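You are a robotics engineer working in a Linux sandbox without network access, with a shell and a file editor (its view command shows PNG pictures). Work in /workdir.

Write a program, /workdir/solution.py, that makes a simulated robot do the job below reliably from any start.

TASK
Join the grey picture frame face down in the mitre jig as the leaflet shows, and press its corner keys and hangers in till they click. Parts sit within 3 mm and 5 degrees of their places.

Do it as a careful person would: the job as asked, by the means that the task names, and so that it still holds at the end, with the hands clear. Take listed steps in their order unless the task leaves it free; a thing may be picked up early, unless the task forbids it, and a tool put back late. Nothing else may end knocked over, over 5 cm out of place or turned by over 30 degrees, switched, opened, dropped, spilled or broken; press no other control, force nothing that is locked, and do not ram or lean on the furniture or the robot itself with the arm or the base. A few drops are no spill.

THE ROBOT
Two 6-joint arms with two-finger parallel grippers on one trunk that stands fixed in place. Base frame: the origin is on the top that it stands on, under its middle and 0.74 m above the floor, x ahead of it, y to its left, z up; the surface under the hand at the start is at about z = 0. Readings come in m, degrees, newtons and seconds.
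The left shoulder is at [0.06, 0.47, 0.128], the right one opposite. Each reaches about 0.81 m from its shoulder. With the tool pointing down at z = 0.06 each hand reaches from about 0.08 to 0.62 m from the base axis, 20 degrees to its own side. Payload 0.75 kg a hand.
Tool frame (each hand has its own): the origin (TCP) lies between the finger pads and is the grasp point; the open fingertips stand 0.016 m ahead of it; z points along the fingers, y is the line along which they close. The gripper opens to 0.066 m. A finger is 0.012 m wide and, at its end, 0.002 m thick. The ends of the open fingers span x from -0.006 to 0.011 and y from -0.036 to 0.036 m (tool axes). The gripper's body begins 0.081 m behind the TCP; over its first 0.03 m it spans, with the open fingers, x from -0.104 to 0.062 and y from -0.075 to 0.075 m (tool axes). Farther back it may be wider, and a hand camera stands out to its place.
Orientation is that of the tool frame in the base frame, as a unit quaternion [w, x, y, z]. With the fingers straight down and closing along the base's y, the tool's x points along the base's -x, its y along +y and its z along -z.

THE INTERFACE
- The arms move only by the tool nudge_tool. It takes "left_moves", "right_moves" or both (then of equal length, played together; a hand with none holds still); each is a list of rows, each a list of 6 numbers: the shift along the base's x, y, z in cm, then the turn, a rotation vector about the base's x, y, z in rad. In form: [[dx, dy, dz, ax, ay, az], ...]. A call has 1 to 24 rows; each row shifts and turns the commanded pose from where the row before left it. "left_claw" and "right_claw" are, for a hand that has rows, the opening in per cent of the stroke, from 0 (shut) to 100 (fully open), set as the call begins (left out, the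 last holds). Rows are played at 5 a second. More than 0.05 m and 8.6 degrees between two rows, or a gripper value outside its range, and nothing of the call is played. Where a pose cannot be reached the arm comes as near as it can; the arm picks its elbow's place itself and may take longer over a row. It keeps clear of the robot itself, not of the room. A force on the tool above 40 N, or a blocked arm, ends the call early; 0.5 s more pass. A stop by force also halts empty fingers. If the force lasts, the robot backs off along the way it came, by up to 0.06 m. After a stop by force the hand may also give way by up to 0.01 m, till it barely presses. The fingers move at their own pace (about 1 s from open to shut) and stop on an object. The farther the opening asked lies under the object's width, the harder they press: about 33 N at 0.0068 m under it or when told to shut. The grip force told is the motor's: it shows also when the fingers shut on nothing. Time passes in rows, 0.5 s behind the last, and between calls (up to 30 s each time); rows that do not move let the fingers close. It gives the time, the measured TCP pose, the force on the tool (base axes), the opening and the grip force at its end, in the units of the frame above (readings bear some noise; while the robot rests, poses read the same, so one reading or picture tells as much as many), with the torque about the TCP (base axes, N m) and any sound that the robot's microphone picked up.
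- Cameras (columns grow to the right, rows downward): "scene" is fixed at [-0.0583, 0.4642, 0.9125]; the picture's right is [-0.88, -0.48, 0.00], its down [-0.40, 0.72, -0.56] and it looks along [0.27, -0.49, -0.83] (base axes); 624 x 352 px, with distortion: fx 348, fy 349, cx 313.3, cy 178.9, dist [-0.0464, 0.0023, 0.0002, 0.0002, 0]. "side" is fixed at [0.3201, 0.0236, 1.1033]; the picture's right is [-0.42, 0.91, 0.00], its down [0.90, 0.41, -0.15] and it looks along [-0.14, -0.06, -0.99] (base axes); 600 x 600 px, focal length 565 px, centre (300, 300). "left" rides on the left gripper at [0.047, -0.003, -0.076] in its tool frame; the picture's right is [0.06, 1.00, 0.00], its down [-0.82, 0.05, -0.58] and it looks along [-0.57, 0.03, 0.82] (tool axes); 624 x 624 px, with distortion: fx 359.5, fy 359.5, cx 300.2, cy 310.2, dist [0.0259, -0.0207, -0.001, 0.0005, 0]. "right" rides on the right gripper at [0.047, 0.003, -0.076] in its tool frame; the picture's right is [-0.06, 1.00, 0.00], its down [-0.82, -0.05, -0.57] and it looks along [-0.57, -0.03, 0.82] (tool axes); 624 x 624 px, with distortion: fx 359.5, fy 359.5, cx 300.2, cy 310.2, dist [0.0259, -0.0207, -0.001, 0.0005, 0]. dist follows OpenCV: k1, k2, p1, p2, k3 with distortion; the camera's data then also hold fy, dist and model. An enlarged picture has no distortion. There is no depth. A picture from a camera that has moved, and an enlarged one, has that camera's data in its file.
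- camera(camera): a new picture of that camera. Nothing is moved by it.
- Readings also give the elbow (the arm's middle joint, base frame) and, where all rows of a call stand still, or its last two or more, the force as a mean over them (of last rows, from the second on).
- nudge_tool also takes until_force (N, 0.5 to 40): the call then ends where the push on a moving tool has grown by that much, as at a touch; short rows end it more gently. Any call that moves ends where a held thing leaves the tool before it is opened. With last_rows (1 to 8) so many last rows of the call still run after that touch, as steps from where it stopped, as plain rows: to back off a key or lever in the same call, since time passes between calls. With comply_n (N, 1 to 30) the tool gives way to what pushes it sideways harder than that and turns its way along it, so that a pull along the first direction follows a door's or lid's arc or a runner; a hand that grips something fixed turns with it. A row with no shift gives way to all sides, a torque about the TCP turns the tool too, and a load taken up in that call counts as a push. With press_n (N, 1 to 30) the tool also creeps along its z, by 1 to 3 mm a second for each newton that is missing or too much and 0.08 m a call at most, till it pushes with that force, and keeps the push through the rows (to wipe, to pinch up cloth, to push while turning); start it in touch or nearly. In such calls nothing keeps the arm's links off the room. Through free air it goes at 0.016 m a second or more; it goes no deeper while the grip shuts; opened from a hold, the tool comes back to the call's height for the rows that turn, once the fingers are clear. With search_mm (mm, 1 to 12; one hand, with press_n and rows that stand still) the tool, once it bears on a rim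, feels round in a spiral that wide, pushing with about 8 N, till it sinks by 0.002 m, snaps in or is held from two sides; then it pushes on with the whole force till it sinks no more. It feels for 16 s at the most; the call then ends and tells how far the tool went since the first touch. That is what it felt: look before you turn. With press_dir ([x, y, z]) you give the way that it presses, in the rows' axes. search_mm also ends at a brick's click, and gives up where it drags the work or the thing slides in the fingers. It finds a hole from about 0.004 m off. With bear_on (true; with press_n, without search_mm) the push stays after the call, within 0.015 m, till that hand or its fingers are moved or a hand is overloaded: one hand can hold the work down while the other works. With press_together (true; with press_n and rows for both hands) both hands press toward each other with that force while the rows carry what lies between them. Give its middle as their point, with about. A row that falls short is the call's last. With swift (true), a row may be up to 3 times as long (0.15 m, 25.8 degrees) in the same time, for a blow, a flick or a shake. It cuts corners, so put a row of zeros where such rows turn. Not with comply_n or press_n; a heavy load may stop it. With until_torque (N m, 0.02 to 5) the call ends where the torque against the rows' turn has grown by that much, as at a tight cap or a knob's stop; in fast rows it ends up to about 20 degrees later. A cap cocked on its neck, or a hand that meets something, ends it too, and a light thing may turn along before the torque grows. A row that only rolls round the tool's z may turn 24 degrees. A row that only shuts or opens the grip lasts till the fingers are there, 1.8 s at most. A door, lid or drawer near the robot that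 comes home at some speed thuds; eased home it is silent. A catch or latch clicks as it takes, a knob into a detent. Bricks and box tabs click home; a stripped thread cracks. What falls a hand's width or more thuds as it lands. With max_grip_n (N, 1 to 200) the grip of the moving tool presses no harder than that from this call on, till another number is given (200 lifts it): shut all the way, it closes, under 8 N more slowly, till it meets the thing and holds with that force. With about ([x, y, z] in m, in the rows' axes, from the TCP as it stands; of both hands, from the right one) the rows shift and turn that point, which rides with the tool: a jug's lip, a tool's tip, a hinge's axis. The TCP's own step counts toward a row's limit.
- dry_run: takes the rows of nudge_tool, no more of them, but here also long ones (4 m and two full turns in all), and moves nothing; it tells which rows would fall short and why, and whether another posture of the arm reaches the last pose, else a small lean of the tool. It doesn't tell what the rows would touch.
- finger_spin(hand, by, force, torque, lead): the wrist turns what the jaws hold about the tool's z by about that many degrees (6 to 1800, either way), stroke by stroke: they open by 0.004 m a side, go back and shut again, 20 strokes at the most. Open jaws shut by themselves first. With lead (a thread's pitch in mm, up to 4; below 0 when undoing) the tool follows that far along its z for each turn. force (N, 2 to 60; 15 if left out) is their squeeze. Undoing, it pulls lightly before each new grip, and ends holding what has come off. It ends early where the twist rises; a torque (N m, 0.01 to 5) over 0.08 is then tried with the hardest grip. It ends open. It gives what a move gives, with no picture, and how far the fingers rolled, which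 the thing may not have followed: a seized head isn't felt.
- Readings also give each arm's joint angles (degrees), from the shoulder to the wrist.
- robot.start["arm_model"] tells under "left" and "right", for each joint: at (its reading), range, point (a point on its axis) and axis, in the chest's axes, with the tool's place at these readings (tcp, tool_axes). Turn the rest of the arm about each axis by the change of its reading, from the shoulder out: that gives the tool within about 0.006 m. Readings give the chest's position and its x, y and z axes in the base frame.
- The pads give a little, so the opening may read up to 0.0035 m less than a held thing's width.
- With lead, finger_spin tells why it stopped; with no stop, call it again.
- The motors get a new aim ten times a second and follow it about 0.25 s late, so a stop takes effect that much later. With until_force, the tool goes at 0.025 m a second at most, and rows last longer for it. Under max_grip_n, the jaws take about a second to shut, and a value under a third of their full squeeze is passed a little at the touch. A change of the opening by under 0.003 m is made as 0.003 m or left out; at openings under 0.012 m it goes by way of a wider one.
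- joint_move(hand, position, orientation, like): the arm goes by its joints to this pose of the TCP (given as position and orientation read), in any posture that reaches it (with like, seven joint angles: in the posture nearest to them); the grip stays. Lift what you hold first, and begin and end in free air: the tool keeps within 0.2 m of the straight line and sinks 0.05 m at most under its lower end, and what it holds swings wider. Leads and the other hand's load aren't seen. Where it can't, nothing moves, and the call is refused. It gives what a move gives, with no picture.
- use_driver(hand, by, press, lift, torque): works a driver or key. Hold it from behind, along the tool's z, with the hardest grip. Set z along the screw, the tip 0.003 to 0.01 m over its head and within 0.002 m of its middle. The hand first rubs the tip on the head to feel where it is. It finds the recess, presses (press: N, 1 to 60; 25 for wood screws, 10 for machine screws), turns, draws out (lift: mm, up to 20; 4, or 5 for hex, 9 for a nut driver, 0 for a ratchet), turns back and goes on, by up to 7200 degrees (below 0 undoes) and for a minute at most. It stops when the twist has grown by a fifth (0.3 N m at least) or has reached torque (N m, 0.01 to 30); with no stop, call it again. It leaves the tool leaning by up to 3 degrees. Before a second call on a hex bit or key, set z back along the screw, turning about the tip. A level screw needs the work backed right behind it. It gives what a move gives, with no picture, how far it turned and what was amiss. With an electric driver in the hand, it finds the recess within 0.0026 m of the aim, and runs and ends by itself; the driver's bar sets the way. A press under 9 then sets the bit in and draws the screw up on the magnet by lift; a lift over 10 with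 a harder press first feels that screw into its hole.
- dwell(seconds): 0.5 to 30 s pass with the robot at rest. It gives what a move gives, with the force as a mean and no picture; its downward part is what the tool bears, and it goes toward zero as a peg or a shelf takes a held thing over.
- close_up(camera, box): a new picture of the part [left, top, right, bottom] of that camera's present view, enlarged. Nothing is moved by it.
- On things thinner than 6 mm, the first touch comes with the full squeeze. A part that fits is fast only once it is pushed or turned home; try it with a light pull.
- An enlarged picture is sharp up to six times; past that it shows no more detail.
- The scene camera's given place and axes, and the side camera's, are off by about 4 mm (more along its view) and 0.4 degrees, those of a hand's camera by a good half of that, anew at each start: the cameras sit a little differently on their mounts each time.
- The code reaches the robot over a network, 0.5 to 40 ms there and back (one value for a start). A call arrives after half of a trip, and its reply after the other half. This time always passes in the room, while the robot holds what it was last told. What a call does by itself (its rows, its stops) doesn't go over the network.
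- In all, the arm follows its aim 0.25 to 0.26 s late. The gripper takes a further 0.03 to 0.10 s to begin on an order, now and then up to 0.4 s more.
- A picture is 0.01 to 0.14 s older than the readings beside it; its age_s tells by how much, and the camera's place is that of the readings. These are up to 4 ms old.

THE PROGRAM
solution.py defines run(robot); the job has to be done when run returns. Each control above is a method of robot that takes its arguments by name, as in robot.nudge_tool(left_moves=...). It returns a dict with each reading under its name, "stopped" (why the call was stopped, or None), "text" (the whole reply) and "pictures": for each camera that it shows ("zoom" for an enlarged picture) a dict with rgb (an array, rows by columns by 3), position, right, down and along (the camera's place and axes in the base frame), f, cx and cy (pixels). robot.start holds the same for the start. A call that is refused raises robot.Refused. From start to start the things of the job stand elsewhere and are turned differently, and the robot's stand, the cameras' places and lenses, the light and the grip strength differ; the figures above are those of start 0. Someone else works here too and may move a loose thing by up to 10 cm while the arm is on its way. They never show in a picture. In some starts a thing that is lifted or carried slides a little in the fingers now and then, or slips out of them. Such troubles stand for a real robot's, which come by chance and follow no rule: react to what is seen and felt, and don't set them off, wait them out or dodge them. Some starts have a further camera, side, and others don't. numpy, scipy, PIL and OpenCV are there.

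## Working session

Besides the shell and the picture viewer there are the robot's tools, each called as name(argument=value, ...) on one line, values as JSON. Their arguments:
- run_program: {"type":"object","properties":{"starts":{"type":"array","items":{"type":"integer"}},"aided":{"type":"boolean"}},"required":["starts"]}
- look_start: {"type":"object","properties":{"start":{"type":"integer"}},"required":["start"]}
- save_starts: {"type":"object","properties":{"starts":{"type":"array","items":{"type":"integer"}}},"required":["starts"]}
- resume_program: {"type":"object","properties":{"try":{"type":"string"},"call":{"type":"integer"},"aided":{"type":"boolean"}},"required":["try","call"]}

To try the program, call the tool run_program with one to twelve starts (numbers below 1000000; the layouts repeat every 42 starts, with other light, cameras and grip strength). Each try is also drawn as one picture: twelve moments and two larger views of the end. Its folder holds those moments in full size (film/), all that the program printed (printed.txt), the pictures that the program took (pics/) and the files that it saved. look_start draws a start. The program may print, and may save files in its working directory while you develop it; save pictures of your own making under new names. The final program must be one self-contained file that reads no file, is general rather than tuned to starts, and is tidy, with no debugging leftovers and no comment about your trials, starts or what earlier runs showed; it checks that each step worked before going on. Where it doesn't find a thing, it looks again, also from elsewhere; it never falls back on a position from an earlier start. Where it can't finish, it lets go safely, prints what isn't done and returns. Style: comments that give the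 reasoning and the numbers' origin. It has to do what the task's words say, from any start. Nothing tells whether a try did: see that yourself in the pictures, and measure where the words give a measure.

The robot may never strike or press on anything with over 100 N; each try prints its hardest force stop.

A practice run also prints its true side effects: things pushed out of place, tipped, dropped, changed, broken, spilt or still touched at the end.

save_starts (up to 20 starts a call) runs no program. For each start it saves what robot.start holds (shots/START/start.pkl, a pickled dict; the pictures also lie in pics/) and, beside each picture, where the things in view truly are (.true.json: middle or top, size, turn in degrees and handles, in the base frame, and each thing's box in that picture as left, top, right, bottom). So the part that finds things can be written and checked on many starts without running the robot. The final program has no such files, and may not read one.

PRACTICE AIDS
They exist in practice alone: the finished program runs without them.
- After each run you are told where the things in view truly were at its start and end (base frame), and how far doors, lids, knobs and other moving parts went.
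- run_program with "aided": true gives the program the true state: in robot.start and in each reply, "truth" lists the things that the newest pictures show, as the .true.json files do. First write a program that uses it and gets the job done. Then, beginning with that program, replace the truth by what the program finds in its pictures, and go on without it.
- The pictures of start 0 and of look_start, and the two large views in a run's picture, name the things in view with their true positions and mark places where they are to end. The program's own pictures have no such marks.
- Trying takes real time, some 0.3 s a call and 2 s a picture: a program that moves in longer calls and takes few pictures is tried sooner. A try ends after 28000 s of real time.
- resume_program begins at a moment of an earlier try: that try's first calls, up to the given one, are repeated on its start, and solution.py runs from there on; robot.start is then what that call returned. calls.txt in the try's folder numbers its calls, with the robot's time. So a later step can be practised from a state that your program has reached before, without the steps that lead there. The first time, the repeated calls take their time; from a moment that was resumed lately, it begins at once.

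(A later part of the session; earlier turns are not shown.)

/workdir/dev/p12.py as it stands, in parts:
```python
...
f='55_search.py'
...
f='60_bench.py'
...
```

run_program(starts=[44,46,47,49,51,52], aided=true)

```text
start 44: the program ran to its end; ended at 1457 s after 671 calls; force stops 0; side effects: none; picture: runs/038_start44/film.png
truly, at the start (base frame, m): plain long moulding middle [0.32, 0.345, 0.016], turned 0.0 degrees; plain short moulding middle [0.33, 0.5, 0.016], turned 151.0 degrees; drilled long moulding middle [0.32, 0.405, 0.016], turned 0.0 degrees; drilled short moulding middle [0.371, 0.262, 0.016], turned -4.0 degrees; corner key middle [0.221, -0.328, 0.009], turned 179.0 degrees; corner key middle [0.235, -0.243, 0.017], turned -86.0 degrees; corner key middle [0.308, -0.143, 0.017], turned -86.0 degrees; corner key middle [0.387, -0.269, 0.018], turned 130.0 degrees; bridge hanger middle [0.423, -0.128, 0.009], turned -16.0 degrees; bridge hanger middle [0.376, -0.197, 0.011], turned 18.0 degrees; fittings board middle [0.305, -0.201, 0.009], turned -86.0 degrees; mitre jig middle [0.29, 0.07, 0.014], turned -90.0 degrees; moulding board middle [0.32, 0.375, 0.003], turned -90.0 degrees; joining leaflet middle [0.581, 0.072, 0.133], turned -89.0 degrees; lantern plinth middle [0.562, -0.404, 0.012], turned -101.0 degrees
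truly, at the end (base frame, m): plain long moulding middle [0.215, 0.071, 0.024], turned -90.0 degrees; plain short moulding middle [0.291, -0.036, 0.024], turned 0.0 degrees; drilled long moulding middle [0.366, 0.07, 0.024], turned 90.0 degrees; drilled short moulding middle [0.291, 0.177, 0.024], turned 180.0 degrees; corner key middle [0.224, -0.026, 0.034], turned 0.0 degrees; corner key middle [0.357, 0.167, 0.034], turned 180.0 degrees; corner key middle [0.357, -0.026, 0.034], turned 90.0 degrees; corner key middle [0.224, 0.167, 0.034], turned -89.0 degrees; bridge hanger middle [0.291, 0.18, 0.035], turned 180.0 degrees; bridge hanger middle [0.462, -0.036, 0.005], turned -158.0 degrees; moulding board middle [0.32, 0.375, 0.003], turned -90.0 degrees; lantern plinth middle [0.562, -0.404, 0.012], turned -101.0 degrees; fittings board middle [0.302, -0.203, 0.009], turned -86.0 degrees
Setback: let go on purpose
Setback: let go on purpose
Setback: the moulding is not where it was
Setback: let go on purpose
Setback: let go on purpose
Setback: let go on purpose
Setback: let go on purpose
Setback: no hand can take the hanger as it lies
Setback: no hand can take the hanger as it lies
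Setback: no hand can take the hanger as it lies
Setback: no hand can take the hanger as it lies
Setback: no hand can take the hanger as it lies
Setback: no hand can take the hanger as it lies
Setback: no hand can take the hanger as it lies
Setback: no hand can take the hanger as it lies
Setback: no hand can take the hanger as it lies
Setback: no hand can take the hanger as it lies
Setback: no hand can take the hanger as it lies
Setback: no hand can take the hanger as it lies
Setback: no hand can take the hanger as it lies
Setback: no hand can take the hanger as it lies
Setback: no hand can take the hanger as it lies
Setback: no hand can take the hanger as it lies
Setback: no hand can take the hanger as it lies
Setback: no hand can take the hanger as it lies
Setback: no hand can take the hanger as it lies
Setback: no hand can take the hanger as it lies
Setback: no hand can take the hanger as it lies
Setback: no hand can take the hanger as it lies
Setback: no hand can take the hanger as it lies
Setback: no hand can take the hanger as it lies
Setback: no hand can take the hanger as it lies
Setback: no hand can take the hanger as it lies
Setback: no hand can take the hanger as it lies
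Setback: no hand can take the hanger as it lies
Setback: no hand can take the hanger as it lies
Setback: no hand can take the hanger as it lies
Setback: no hand can take the hanger as it lies
Not done: far hanger

start 46: the program ran to its end; ended at 1074 s after 629 calls; force stops 0; side effects: none; picture: runs/038_start46/film.png
truly, at the start (base frame, m): plain long moulding middle [0.289, 0.227, 0.016], turned 0.0 degrees; plain short moulding middle [0.264, 0.414, 0.01], turned 0.0 degrees; drilled long moulding middle [0.289, 0.287, 0.016], turned 0.0 degrees; drilled short moulding middle [0.289, 0.167, 0.016], turned 0.0 degrees; corner key middle [0.182, -0.267, 0.009], turned 40.0 degrees; corner key middle [0.425, -0.341, 0.015], turned 104.0 degrees; corner key middle [0.332, -0.245, 0.017], turned -93.0 degrees; corner key middle [0.216, -0.394, 0.012], turned 80.0 degrees; bridge hanger middle [0.357, -0.41, 0.009], turned 151.0 degrees; bridge hanger middle [0.314, -0.398, 0.009], turned -68.0 degrees; mitre jig middle [0.29, -0.03, 0.014], turned -90.0 degrees; joining leaflet middle [0.562, 0.052, 0.133], turned -90.0 degrees; fittings board middle [0.321, -0.302, 0.009], turned -93.0 degrees; moulding board middle [0.289, 0.257, 0.003], turned -90.0 degrees; lantern plinth middle [0.589, -0.493, 0.012], turned -70.0 degrees
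truly, at the end (base frame, m): plain long moulding middle [0.214, -0.03, 0.024], turned -90.0 degrees; plain short moulding middle [0.29, -0.136, 0.024], turned 0.0 degrees; drilled long moulding middle [0.366, -0.03, 0.024], turned 90.0 degrees; drilled short moulding middle [0.29, 0.076, 0.024], turned -180.0 degrees; corner key middle [0.224, -0.127, 0.035], turned 1.0 degrees; corner key middle [0.357, -0.127, 0.034], turned 90.0 degrees; corner key middle [0.357, 0.066, 0.034], turned 179.0 degrees; corner key middle [0.223, 0.066, 0.034], turned -89.0 degrees; bridge hanger middle [0.369, -0.03, 0.035], turned 90.0 degrees; bridge hanger middle [0.29, 0.079, 0.035], turned 180.0 degrees; fittings board middle [0.313, -0.301, 0.009], turned -94.0 degrees; moulding board middle [0.289, 0.257, 0.003], turned -90.0 degrees; lantern plinth middle [0.589, -0.493, 0.012], turned -70.0 degrees
Setback: let go on purpose
Setback: let go on purpose
Setback: let go on purpose
Setback: let go on purpose
Setback: the corner key is not where it was
Setback: the corner key is not where it was
Setback: the corner key does not get down to where it is to lie
Setback: let go on purpose
Setback: let go on purpose
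Setback: the fingers don't get down beside the hanger
The frame is joined; all keys and hangers are in.

start 47: the program ran to its end; ended at 1339 s after 775 calls; force stops 22, the hardest at 56 N; side effects: none; picture: runs/038_start47/film.png
truly, at the start (base frame, m): plain long moulding middle [0.251, 0.19, 0.016], turned 178.0 degrees; plain short moulding middle [0.322, 0.33, 0.016], turned 1.0 degrees; drilled long moulding middle [0.324, 0.27, 0.016], turned 1.0 degrees; drilled short moulding middle [0.289, 0.133, 0.016], turned -5.0 degrees; corner key middle [0.287, -0.465, 0.009], turned -142.0 degrees; corner key middle [0.37, -0.476, 0.012], turned -61.0 degrees; corner key middle [0.212, -0.413, 0.017], turned 174.0 degrees; corner key middle [0.439, -0.382, 0.009], turned -9.0 degrees; bridge hanger middle [0.405, -0.262, 0.011], turned -57.0 degrees; bridge hanger middle [0.248, -0.351, 0.011], turned -171.0 degrees; mitre jig middle [0.29, -0.08, 0.014], turned -90.0 degrees; fittings board middle [0.31, -0.36, 0.009], turned -90.0 degrees; moulding board middle [0.324, 0.24, 0.003], turned -89.0 degrees; joining leaflet middle [0.587, -0.098, 0.133], turned -90.0 degrees; lantern plinth middle [0.571, -0.553, 0.012], turned -112.0 degrees
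truly, at the end (base frame, m): plain long moulding middle [0.214, -0.08, 0.024], turned -90.0 degrees; plain short moulding middle [0.291, -0.186, 0.024], turned 0.0 degrees; drilled long moulding middle [0.367, -0.08, 0.024], turned 90.0 degrees; drilled short moulding middle [0.291, 0.026, 0.024], turned -180.0 degrees; corner key middle [0.224, 0.016, 0.034], turned -91.0 degrees; corner key middle [0.357, 0.016, 0.034], turned -179.0 degrees; corner key middle [0.224, -0.176, 0.035], turned 0.0 degrees; corner key middle [0.357, -0.177, 0.034], turned 90.0 degrees; bridge hanger middle [0.291, 0.029, 0.035], turned 1.0 degrees; bridge hanger middle [0.287, -0.256, 0.009], turned -77.0 degrees; fittings board middle [0.31, -0.36, 0.009], turned -90.0 degrees; moulding board middle [0.324, 0.24, 0.003], turned -89.0 degrees; lantern plinth middle [0.571, -0.553, 0.012], turned -112.0 degrees
e tool passed its limit at 43 N (the readings are from after the stop); the commanded pose is now the measured one
Setback: the right arm was stopped in row 3 (right hand): the force on the tool passed its limit at 43 N (the readings are from after the stop); the commanded pose is now the measured one
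Setback: the right arm was stopped in row 3 (right hand): the force on the tool passed its limit at 43 N (the readings are from after the stop); the commanded pose is now the measured one
Setback: the right arm was stopped in row 2 (right hand): the force on the tool passed its limit at 52 N (the readings are from after the stop); the commanded pose is now the measured one
Setback: the right arm was stopped in row 3 (right hand): the force on the tool passed its limit at 45 N (the readings are from after the stop); the commanded pose is now the measured one
Setback: the right arm was stopped in row 3 (right hand): the force on the tool passed its limit at 40 N (the readings are from after the stop); the commanded pose is now the measured one
Setback: the right arm was stopped in row 2 (right hand): the force on the tool passed its limit at 50 N (the readings are from after the stop); the commanded pose is now the measured one
Setback: the right arm was stopped in row 3 (right hand): the force on the tool passed its limit at 48 N (the readings are from after the stop); the commanded pose is now the measured one
Setback: the right arm was stopped in row 3 (right hand): the force on the tool passed its limit at 41 N (the readings are from after the stop); the commanded pose is now the measured one
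Setback: the right arm was stopped in row 2 (right hand): the force on the tool passed its limit at 56 N (the readings are from after the stop); the commanded pose is now the measured one
Setback: the right arm was stopped in row 3 (right hand): the force on the tool passed its limit at 47 N (the readings are from after the stop); the commanded pose is now the measured one
Setback: the right arm was stopped in row 2 (right hand): the force on the tool passed its limit at 55 N (the readings are from after the stop); the commanded pose is now the measured one
Setback: the fingers don't get down beside the hanger
Setback: the right arm was stopped in row 3 (right hand): the force on the tool passed its limit at 43 N (the readings are from after the stop); the commanded pose is now the measured one
Setback: the fingers don't get down beside the hanger
Not done: far hanger

start 49: the program ran to its end; ended at 989 s after 564 calls; force stops 0; side effects: none; picture: runs/038_start49/film.png
truly, at the start (base frame, m): plain long moulding middle [0.315, 0.176, 0.016], turned 0.0 degrees; plain short moulding middle [0.283, 0.323, 0.016], turned 17.0 degrees; drilled long moulding middle [0.315, 0.236, 0.016], turned 0.0 degrees; drilled short moulding middle [0.315, 0.116, 0.016], turned 0.0 degrees; corner key middle [0.182, -0.271, 0.009], turned 117.0 degrees; corner key middle [0.429, -0.467, 0.009], turned -113.0 degrees; corner key middle [0.306, -0.307, 0.017], turned -92.0 degrees; corner key middle [0.429, -0.311, 0.009], turned -88.0 degrees; bridge hanger middle [0.379, -0.313, 0.018], turned -92.0 degrees; bridge hanger middle [0.42, -0.406, 0.009], turned -11.0 degrees; mitre jig middle [0.29, -0.08, 0.014], turned -90.0 degrees; moulding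 board middle [0.315, 0.206, 0.003], turned -90.0 degrees; joining leaflet middle [0.569, -0.034, 0.133], turned -92.0 degrees; fittings board middle [0.296, -0.364, 0.009], turned -92.0 degrees
truly, at the end (base frame, m): plain long moulding middle [0.214, -0.08, 0.024], turned -90.0 degrees; plain short moulding middle [0.29, -0.186, 0.024], turned 0.0 degrees; drilled long moulding middle [0.366, -0.08, 0.024], turned 90.0 degrees; drilled short moulding middle [0.29, 0.026, 0.024], turned 180.0 degrees; corner key middle [0.223, 0.016, 0.034], turned -90.0 degrees; corner key middle [0.224, -0.177, 0.034], turned 0.0 degrees; corner key middle [0.356, 0.016, 0.034], turned -179.0 degrees; corner key middle [0.357, -0.176, 0.034], turned 90.0 degrees; bridge hanger middle [0.29, 0.029, 0.035], turned -180.0 degrees; bridge hanger middle [0.369, -0.08, 0.035], turned 90.0 degrees; fittings board middle [0.296, -0.365, 0.009], turned -92.0 degrees; lantern plinth middle [0.554, -0.557, 0.012], turned -67.0 degrees; moulding board middle [0.315, 0.206, 0.003], turned -90.0 degrees
Setback: let go on purpose
Setback: let go on purpose
Setback: the left arm was stopped in row 8 (left hand): the held thing left the tool; the commanded pose is now the measured one
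Setback: let go on purpose
Setback: let go on purpose
Setback: no hand can take the corner key as it lies
Setback: let go on purpose
Setback: the hanger is not where it was
Setback: let go on purpose
The frame is joined; all keys and hangers are in.

start 51: the program ran to its end; ended at 1552 s after 885 calls; force stops 0; side effects: none; picture: runs/038_start51/film.png
truly, at the start (base frame, m): plain long moulding middle [0.3, 0.254, 0.016], turned 0.0 degrees; plain short moulding middle [0.282, 0.382, 0.016], turned 8.0 degrees; drilled long moulding middle [0.3, 0.314, 0.016], turned 0.0 degrees; drilled short moulding middle [0.286, 0.162, 0.016], turned 178.0 degrees; corner key middle [0.27, -0.255, 0.015], turned -50.0 degrees; corner key middle [0.222, -0.412, 0.012], turned -60.0 degrees; corner key middle [0.365, -0.219, 0.016], turned -111.0 degrees; corner key middle [0.318, -0.347, 0.017], turned -90.0 degrees; bridge hanger middle [0.258, -0.305, 0.011], turned -176.0 degrees; bridge hanger middle [0.415, -0.299, 0.011], turned 93.0 degrees; mitre jig middle [0.29, -0.03, 0.014], turned -90.0 degrees; moulding board middle [0.3, 0.284, 0.003], turned -90.0 degrees; fittings board middle [0.31, -0.31, 0.009], turned -90.0 degrees; joining leaflet middle [0.562, -0.064, 0.133], turned -90.0 degrees
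truly, at the end (base frame, m): plain long moulding middle [0.214, -0.03, 0.024], turned -90.0 degrees; plain short moulding middle [0.29, -0.136, 0.024], turned 0.0 degrees; drilled long moulding middle [0.367, -0.03, 0.024], turned 90.0 degrees; drilled short moulding middle [0.29, 0.076, 0.024], turned -180.0 degrees; corner key middle [0.224, -0.126, 0.034], turned -1.0 degrees; corner key middle [0.357, 0.067, 0.035], turned 179.0 degrees; corner key middle [0.224, 0.067, 0.034], turned -91.0 degrees; corner key middle [0.357, -0.127, 0.034], turned 90.0 degrees; bridge hanger middle [0.37, -0.03, 0.035], turned 90.0 degrees; bridge hanger middle [0.397, -0.187, 0.014], turned -119.0 degrees; fittings board middle [0.312, -0.308, 0.009], turned -90.0 degrees; moulding board middle [0.3, 0.284, 0.003], turned -90.0 degrees; lantern plinth middle [0.573, -0.532, 0.012], turned -100.0 degrees
Setback: the moulding is not where it was
Setback: let go on purpose
Setback: let go on purpose
Setback: the moulding does not lie as it seemed
Setback: let go on purpose
Setback: the corner key is not where it was
Setback: let go on purpose
Setback: the hanger is not where it was
Setback: let go on purpose
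Setback: let go on purpose
Setback: the fingers don't get down beside the hanger
Setback: the fingers don't get down beside the hanger
Setback: the fingers don't get down beside the hanger
Setback: the fingers don't get down beside the hanger
Setback: the fingers don't get down beside the hanger
Setback: the fingers don't get down beside the hanger
Setback: the fingers don't get down beside the hanger
Setback: the fingers don't get down beside the hanger
Setback: the fingers don't get down beside the hanger
Setback: the fingers don't get down beside the hanger
Setback: the fingers don't get down beside the hanger
Setback: the fingers don't get down beside the hanger
Setback: the fingers don't get down beside the hanger
Setback: the fingers don't get down beside the hanger
Setback: the fingers don't get down beside the hanger
Setback: the fingers don't get down beside the hanger
Setback: the fingers don't get down beside the hanger
Setback: the fingers don't get down beside the hanger
Setback: the fingers don't get down beside the hanger
Setback: the fingers don't get down beside the hanger
Setback: the hanger does not lie as it seemed
Setback: the fingers don't get down beside the hanger
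Setback: the fingers don't get down beside the hanger
Setback: the fingers don't get down beside the hanger
Setback: the fingers don't get down beside the hanger
Setback: the fingers don't get down beside the hanger
Not done: left hanger

start 52: the program ran to its end; ended at 1225 s after 774 calls; force stops 0; side effects: none; picture: runs/038_start52/film.png
truly, at the start (base frame, m): plain long moulding middle [0.287, 0.267, 0.016], turned -10.0 degrees; plain short moulding middle [0.391, 0.388, 0.016], turned 9.0 degrees; drilled long moulding middle [0.297, 0.326, 0.016], turned -10.0 degrees; drilled short moulding middle [0.276, 0.208, 0.016], turned -10.0 degrees; corner key middle [0.218, -0.289, 0.015], turned 64.0 degrees; corner key middle [0.29, -0.42, 0.009], turned -158.0 degrees; corner key middle [0.215, -0.199, 0.012], turned -99.0 degrees; corner key middle [0.318, -0.347, 0.017], turned -90.0 degrees; bridge hanger middle [0.393, -0.421, 0.009], turned 113.0 degrees; bridge hanger middle [0.379, -0.274, 0.011], turned -60.0 degrees; fittings board middle [0.31, -0.31, 0.009], turned -90.0 degrees; mitre jig middle [0.29, -0.03, 0.014], turned -90.0 degrees; joining leaflet middle [0.58, 0.035, 0.133], turned -89.0 degrees; moulding board middle [0.292, 0.296, 0.003], turned -100.0 degrees; lantern plinth middle [0.607, -0.544, 0.012], turned -85.0 degrees
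truly, at the end (base frame, m): plain long moulding middle [0.215, -0.029, 0.024], turned -90.0 degrees; plain short moulding middle [0.29, -0.136, 0.024], turned 0.0 degrees; drilled long moulding middle [0.367, -0.03, 0.024], turned 90.0 degrees; drilled short moulding middle [0.291, 0.077, 0.024], turned -180.0 degrees; corner key middle [0.357, 0.067, 0.035], turned 179.0 degrees; corner key middle [0.224, -0.126, 0.035], turned 0.0 degrees; corner key middle [0.224, 0.067, 0.034], turned -90.0 degrees; corner key middle [0.357, -0.126, 0.035], turned 91.0 degrees; bridge hanger middle [0.426, -0.108, 0.009], turned 133.0 degrees; bridge hanger middle [0.291, 0.08, 0.035], turned -180.0 degrees; fittings board middle [0.309, -0.31, 0.009], turned -90.0 degrees; moulding board middle [0.292, 0.296, 0.003], turned -100.0 degrees; lantern plinth middle [0.607, -0.544, 0.012], turned -85.0 degrees
Setback: let go on purpose
Setback: let go on purpose
Setback: let go on purpose
Setback: let go on purpose
Setback: let go on purpose
Setback: let go on purpose
Setback: the fingers don't get down beside the hanger
Setback: the fingers don't get down beside the hanger
Setback: the fingers don't get down beside the hanger
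Setback: the fingers don't get down beside the hanger
Setback: the fingers don't get down beside the hanger
Setback: the fingers don't get down beside the hanger
Setback: the fingers don't get down beside the hanger
Setback: the fingers don't get down beside the hanger
Setback: the fingers don't get down beside the hanger
Setback: the fingers don't get down beside the hanger
Setback: the fingers don't get down beside the hanger
Setback: the fingers don't get down beside the hanger
Setback: the fingers don't get down beside the hanger
Setback: the fingers don't get down beside the hanger
Setback: the fingers don't get down beside the hanger
Setback: the fingers don't get down beside the hanger
Setback: the fingers don't get down beside the hanger
Setback: the fingers don't get down beside the hanger
Setback: the fingers don't get down beside the hanger
Setback: the fingers don't get down beside the hanger
Setback: the fingers don't get down beside the hanger
Setback: the fingers don't get down beside the hanger
Setback: the fingers don't get down beside the hanger
Setback: the fingers don't get down beside the hanger
Setback: the fingers don't get down beside the hanger
Setback: the fingers don't get down beside the hanger
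Setback: the fingers don't get down beside the hanger
Not done: far hanger
```

```bash
cd /workdir; for s in 47 51 52 44; do echo == $s; n=$(grep -n "GREMLIN hanger" runs/038_start$s/say.txt | tail -1 | cut -d: -f1); tail -n +$n runs/038_start$s/say.txt | grep "GREMLIN\|  pick\|TROUBLE\|truth.*hanger\|== stage" | sed 's/  */ /g' | cut -c1-130 | head -16; done
```

```text
== 47
GREMLIN hanger #394 [ 320.2 -238.0 61.5] opening 0.0 [([0.287, -0.256, 0.009], 81)]
TROUBLE let go on purpose
== stage #394 t=730 wall 881 280MB ['far hanger', 'left hanger']
 pick hanger [ 400.4 -260.5 10.2] cost 8.6 1 38 0
 truth bridge hanger [ 405.0 -262.0 11.0] -57.0 90 err [ 0.7 -0.2 -0.6] dyaw -0.1 tilt 89.4
 pick hanger [ 400.8 -260.1 10.4] cost 7.6 1 38 0
 truth bridge hanger [ 405.0 -262.0 11.0] -57.0 90 err [ 0.5 0.0 -0.4] dyaw -0.1 tilt 89.4
 truth LOAD bridge hanger [ 405.0 -262.0 36.0] -57.0 90 err [ 0.6 0.2 -0.3] dyaw 0.1 tilt 89.9
 truth LOAD bridge hanger [289.0 -98.0 43.0] -120.0 90 err [ 0.4 -0.4 -0.6] dyaw 0.1 tilt 88.2
 truth bridge hanger [289.0 -99.0 19.0] -120.0 90 err [ 0.3 -0.1 -0.3] dyaw 0.1 tilt 89.1
== stage #415 t=764 wall 918 280MB ['far hanger', 'left hanger']
 pick hanger [284.5 -97.0 18.7] cost 4.6 0 23 0
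 truth bridge hanger [289.0 -99.0 19.0] -120.0 90 err [ 0.5 -0.2 -0.1] dyaw -0.1 tilt 90.8
 pick hanger [284.7 -97.2 18.9] cost 3.6 0 23 0
 truth bridge hanger [289.0 -99.0 19.0] -120.0 90 err [ 0.4 -0.3 -0.2] dyaw 0.0 tilt 91.1
 truth LOAD bridge hanger [287.0 -99.0 44.0] -120.0 90 err [ 1.1 -0.9 -0.3] dyaw -0.8 tilt 95.4
== 51
GREMLIN hanger #504 [ 365.5 -111.0 67.1] opening 0.0 [([0.299, -0.083, 0.019], 90)]
TROUBLE let go on purpose
== stage #504 t=869 wall 1050 281MB ['far hanger', 'left hanger']
 pick hanger [293.2 -79.4 18.5] cost 9.5 1 36 0
 truth bridge hanger [299.0 -83.0 19.0] -24.0 90 err [ 0.1 -0.1 0.0] dyaw -0.0 tilt 90.1
 pick hanger [293.2 -80.0 19.0] cost 8.5 1 36 0
 truth bridge hanger [299.0 -83.0 19.0] -24.0 90 err [ 0.1 0.1 -0.3] dyaw 0.2 tilt 90.1
 truth LOAD bridge hanger [297.0 -84.0 45.0] -24.0 89 err [ 0.8 -0.4 -0.5] dyaw -0.3 tilt 90.6
 truth LOAD bridge hanger [287.0 -9.0 41.0] -90.0 89 err [ 0.6 0.2 -0.4] dyaw 0.4 tilt 86.6
 truth bridge hanger [291.0 -9.0 19.0] -90.0 90 err [ 0.1 -1.1 0.1] dyaw 0.0 tilt 88.7
== stage #525 t=902 wall 1095 281MB ['far hanger', 'left hanger']
 pick hanger [285.3 -7.0 19.1] cost 4.2 1 23 0
 truth bridge hanger [291.0 -9.0 19.0] -90.0 90 err [ 0.3 -0.4 -0.1] dyaw 0.3 tilt 90.9
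 pick hanger [285.5 -6.2 18.9] cost 3.4 1 23 0
 truth bridge hanger [291.0 -9.0 19.0] -90.0 90 err [-0.3 -0.4 0.0] dyaw 0.3 tilt 89.7
 truth LOAD bridge hanger [290.0 -12.0 43.0] -90.0 90 err [ 0.4 -0.1 0.6] dyaw -0.2 tilt 89.0
== 52
GREMLIN hanger #448 [368.1 -30.1 66.1] opening 0.0 [([0.426, -0.108, 0.009], 180)]
TROUBLE let go on purpose
== stage #448 t=745 wall 894 281MB ['far hanger', 'left hanger']
 pick hanger [ 375.3 -276.6 10.4] cost 8.7 1 36 0
 truth bridge hanger [ 378.0 -275.0 11.0] -60.0 90 err [-0.2 -0.1 -0.2] dyaw -0.5 tilt 89.8
 pick hanger [ 375.1 -276.9 10.8] cost 7.7 1 36 0
 truth bridge hanger [ 378.0 -275.0 11.0] -60.0 90 err [-0.1 -0.0 -0.2] dyaw -0.4 tilt 89.9
 truth LOAD bridge hanger [ 376.0 -275.0 36.0] -61.0 90 err [ 0.2 -0.6 -0.7] dyaw 0.4 tilt 90.2
 truth LOAD bridge hanger [288.0 -49.0 43.0] -90.0 89 err [ 0.5 -0.0 -0.8] dyaw -0.0 tilt 88.2
 truth bridge hanger [290.0 -50.0 19.0] -90.0 90 err [-0.1 -0.2 -0.4] dyaw 0.0 tilt 89.2
== stage #469 t=778 wall 932 281MB ['far hanger', 'left hanger']
 pick hanger [287.3 -51.9 18.6] cost 4.1 1 23 0
 truth bridge hanger [290.0 -50.0 19.0] -90.0 90 err [-0.0 0.5 -0.2] dyaw 0.0 tilt 90.6
 pick hanger [287.3 -51.2 18.8] cost 3.3 1 23 0
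 truth bridge hanger [290.0 -50.0 19.0] -90.0 90 err [ 0.1 0.4 -0.0] dyaw 0.1 tilt 91.2
 truth LOAD bridge hanger [290.0 -51.0 43.0] -90.0 90 err [ 0.3 -0.4 -0.6] dyaw 0.2 tilt 94.6
== 44
GREMLIN hanger #492 [394.1 -75.3 60.7] opening 0.0 [([0.405, -0.092, 0.009], 67)]
TROUBLE let go on purpose
== stage #492 t=858 wall 1052 280MB ['far hanger', 'left hanger']
 pick hanger [403.6 -92.6 6.8] cost 3.7 1 19 0
 truth bridge hanger [405.0 -92.0 9.0] 24.0 67 err [ 0.8 0.2 -1.3] dyaw -0.2 tilt 65.1
 pick hanger [403.4 -93.0 7.7] cost 3.5 1 19 0
 truth bridge hanger [405.0 -92.0 9.0] 24.0 67 err [ 0.7 -0.3 -1.4] dyaw 0.0 tilt 65.3
 truth LOAD bridge hanger [404.0 -92.0 32.0] 24.0 67 err [0.8 0.5 0.1] dyaw 0.1 tilt 64.8
 truth LOAD bridge hanger [292.0 179.0 60.0] 179.0 2 err [ 0.1 -0.7 0.1] dyaw 0.4 tilt 0.3
 truth LOAD bridge hanger [290.0 178.0 45.0] 179.0 1 err [0.2 0.1 0.2] dyaw 0.6 tilt 0.5
 truth LOAD bridge hanger [291.0 180.0 35.0] 180.0 2 err [-0.7 -0.2 0.0] dyaw 1.1 tilt 0.8
 truth bridge hanger [291.0 180.0 35.0] 180.0 0 err [-0.7 -0.3 -0.7] dyaw 0.4 tilt 0.4
== stage #520 t=903 wall 1119 280MB ['far hanger']
 pick hanger [461.4 -39.3 -1.7] cost inf 0 0 0
TROUBLE no hand can take the hanger as it lies
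== stage #520 t=903 wall 1123 280MB ['far hanger']
```

```bash
cd /workdir; for s in 47 51 52; do echo == $s; n=$(grep -n "TROUBLE the fingers don't\|passed its limit" runs/038_start$s/say.txt | sed -n 2p | cut -d: -f1); head -n $n runs/038_start$s/say.txt | tail -40 | grep "  pick\|TROUBLE\|truth.*hanger\|settle\|picture" | sed 's/  */ /g' | cut -c1-130 | tail -13; done; grep -n "found hanger\|picture" runs/038_start44/say.txt | awk -F: '$1>0' | grep -A1 "461\.\|46[0-9]\.[0-9]  *-[34]" | head -8 | cut -c1-170
```

```text
== 47
 settle 1 [-2.5 -0.9 8.3 0.4 0.0 1.0] 4.4 [ 2.2 3.7 26.8]
 settle 2 [-2.5 -0.9 8.0 0.4 0.3 1.0] 8.5 [ 1.1 1.8 33.4]
TROUBLE the fingers don't get down beside the hanger
 pick hanger [ 282.7 -253.7 8.1] cost 24.7 1 30 0
 picture #478 right tips [ 286.6 -246.5 48.1]
 truth bridge hanger [ 287.0 -256.0 9.0] -77.0 81 err [ 0.2 0.3 -0.8] dyaw 0.2 tilt 80.5
 pick hanger [ 282.0 -253.9 8.2] cost 23.6 1 30 0
 settle 0 [ 1.1 -1.3 21.6 0.2 1.7 0.2] 0.0 [1.3 1.0 6.1]
 settle 1 [ 0.4 -0.6 1.1 0.1 0.0 0.2] 0.7 [2.8 2.4 4.3]
 picture #480 right tips [ 285.2 -250.0 27.9]
 truth bridge hanger [ 287.0 -256.0 9.0] -77.0 81 err [ 0.3 0.3 -0.6] dyaw 0.2 tilt 80.8
 settle 0 [ 2.5 -0.7 18.8 -0.1 -0.0 0.2] 0.0 [2.8 2.4 4.3]
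 settle 1 [ 1.6 1.7 10.6 -0.6 -0.5 0.6] 5.4 [-5.1 1.8 35.2]
== 51
 picture #579 right tips [ 390.6 -195.2 53.2]
 truth bridge hanger [ 397.0 -187.0 14.0] -118.0 104 err [-0.2 0.8 -0.5] dyaw 1.0 tilt 110.5
 pick hanger [ 390.9 -182.9 13.5] cost 24.5 1 38 0
 settle 0 [ 2.9 4.7 24.7 -2.8 -8.1 -0.6] 0.0 [ 9.5 6.4 -3.3]
 settle 1 [ 0.3 -1.6 -1.3 0.5 0.4 0.2] 1.1 [-12.3 -5.5 -0.1]
 settle 2 [-0.7 1.3 1.3 -0.2 -0.2 -0.3] 0.2 [12.1 6.7 -3.1]
 picture #582 right tips [ 393.4 -189.9 30.1]
 truth bridge hanger [ 397.0 -187.0 14.0] -118.0 104 err [ 0.1 1.1 -0.7] dyaw 0.3 tilt 105.2
 settle 0 [ 4.8 0.6 18.3 1.0 0.0 0.1] 0.0 [12.1 6.7 -3.1]
 settle 1 [ 0.9 4.4 4.6 -0.6 -0.3 -0.0] 3.2 [ 1.0 -4.4 19.2]
 settle 2 [ 0.8 4.3 4.5 -0.6 -0.3 -0.0] 6.4 [-4.0 -5.8 22.5]
 settle 3 [ 0.8 4.2 4.4 -0.7 -0.3 -0.2] 9.4 [-6.4 -8.0 23.0]
TROUBLE the fingers don't get down beside the hanger
== 52
 picture #507 right tips [ 422.7 -108.2 43.6]
 truth bridge hanger [ 426.0 -108.0 9.0] 133.0 180 err [-0.8 -0.1 -0.7] dyaw -0.0 tilt 179.9
 pick hanger [ 422.6 -109.7 8.3] cost 79.5 1 71 0
 settle 0 [-0.6 -1.0 22.1 -0.1 0.2 -0.1] 0.0 [-6.8 -7.5 0.2]
 settle 1 [ 0.1 0.8 2.8 0.1 0.4 -0.1] 1.5 [2.2 3.2 4.9]
 picture #509 right tips [ 423.4 -110.1 24.3]
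 truth bridge hanger [ 426.0 -108.0 9.0] 133.0 180 err [-0.6 -0.1 -1.0] dyaw -0.2 tilt 179.9
 settle 0 [-1.4 0.8 21.0 0.1 0.0 0.0] 0.0 [2.2 3.2 4.9]
 settle 1 [0.2 0.6 9.9 0.2 0.3 0.7] 4.9 [ 8.6 5.3 19.7]
 settle 2 [0.3 0.4 9.7 0.4 1.4 0.6] 9.7 [ 7.1 4.3 22.1]
TROUBLE the fingers don't get down beside the hanger
3252:    found hanger [460.4 -35.3   3.2] 0.73/0.47/1.00 0.75/0.33/1.00 0.43/0.23/1.00 0.73/0.47/1.00 0.72/0.51/1.00 0.74/0.50/1.00* 0.41/0.30/1.00 0.71/0.46/1.00
3253:    picture #478 right tips [376.8 -20.2 184.5]
--
3410:    found hanger [463.3 -37.4  -4.7] 0.85/0.43/1.00 0.52/0.37/1.00 0.85/0.43/1.00 0.76/0.46/1.00 0.85/0.42/1.00 0.31/0.13/1.00 0.52/0.29/1.00 0.59/0.44/1.00
3412:    picture #494 right tips [ 378.7 -102.7  188.5]
--
3485:    found hanger [460.9 -34.7   1.3] 0.79/0.55/0.66 0.56/0.62/0.64 0.17/-0.02/1.00 0.41/-0.01/1.00 0.78/0.55/0.66 0.28/0.29/0.63 0.63/0.71/0.65 0.79/0.55/0.66
3486:    picture #498 right tips [408.1 -96.8  27.0]
```

```bash
cd /workdir/dev; python - <<'E'
import cv2,glob,numpy as np
ims=[]
for s,n in (47,478),(51,579),(52,507),(44,522):
    F=sorted(glob.glob('/workdir/runs/038_start%d/v/*.jpg'%s)); f=min(F,key=lambda f:abs(int(f[-12:-8])-n)); im=cv2.imread(f)
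    im=im[120:620,200:700].copy(); cv2.putText(im,'%d %s'%(s,f[-12:-8]),(4,20),0,.7,(0,255,255)); ims.append(im)
cv2.imwrite('m.png',np.vstack([np.hstack(ims[:2]),np.hstack(ims[2:])]))
E
```

```text
(no output)
```

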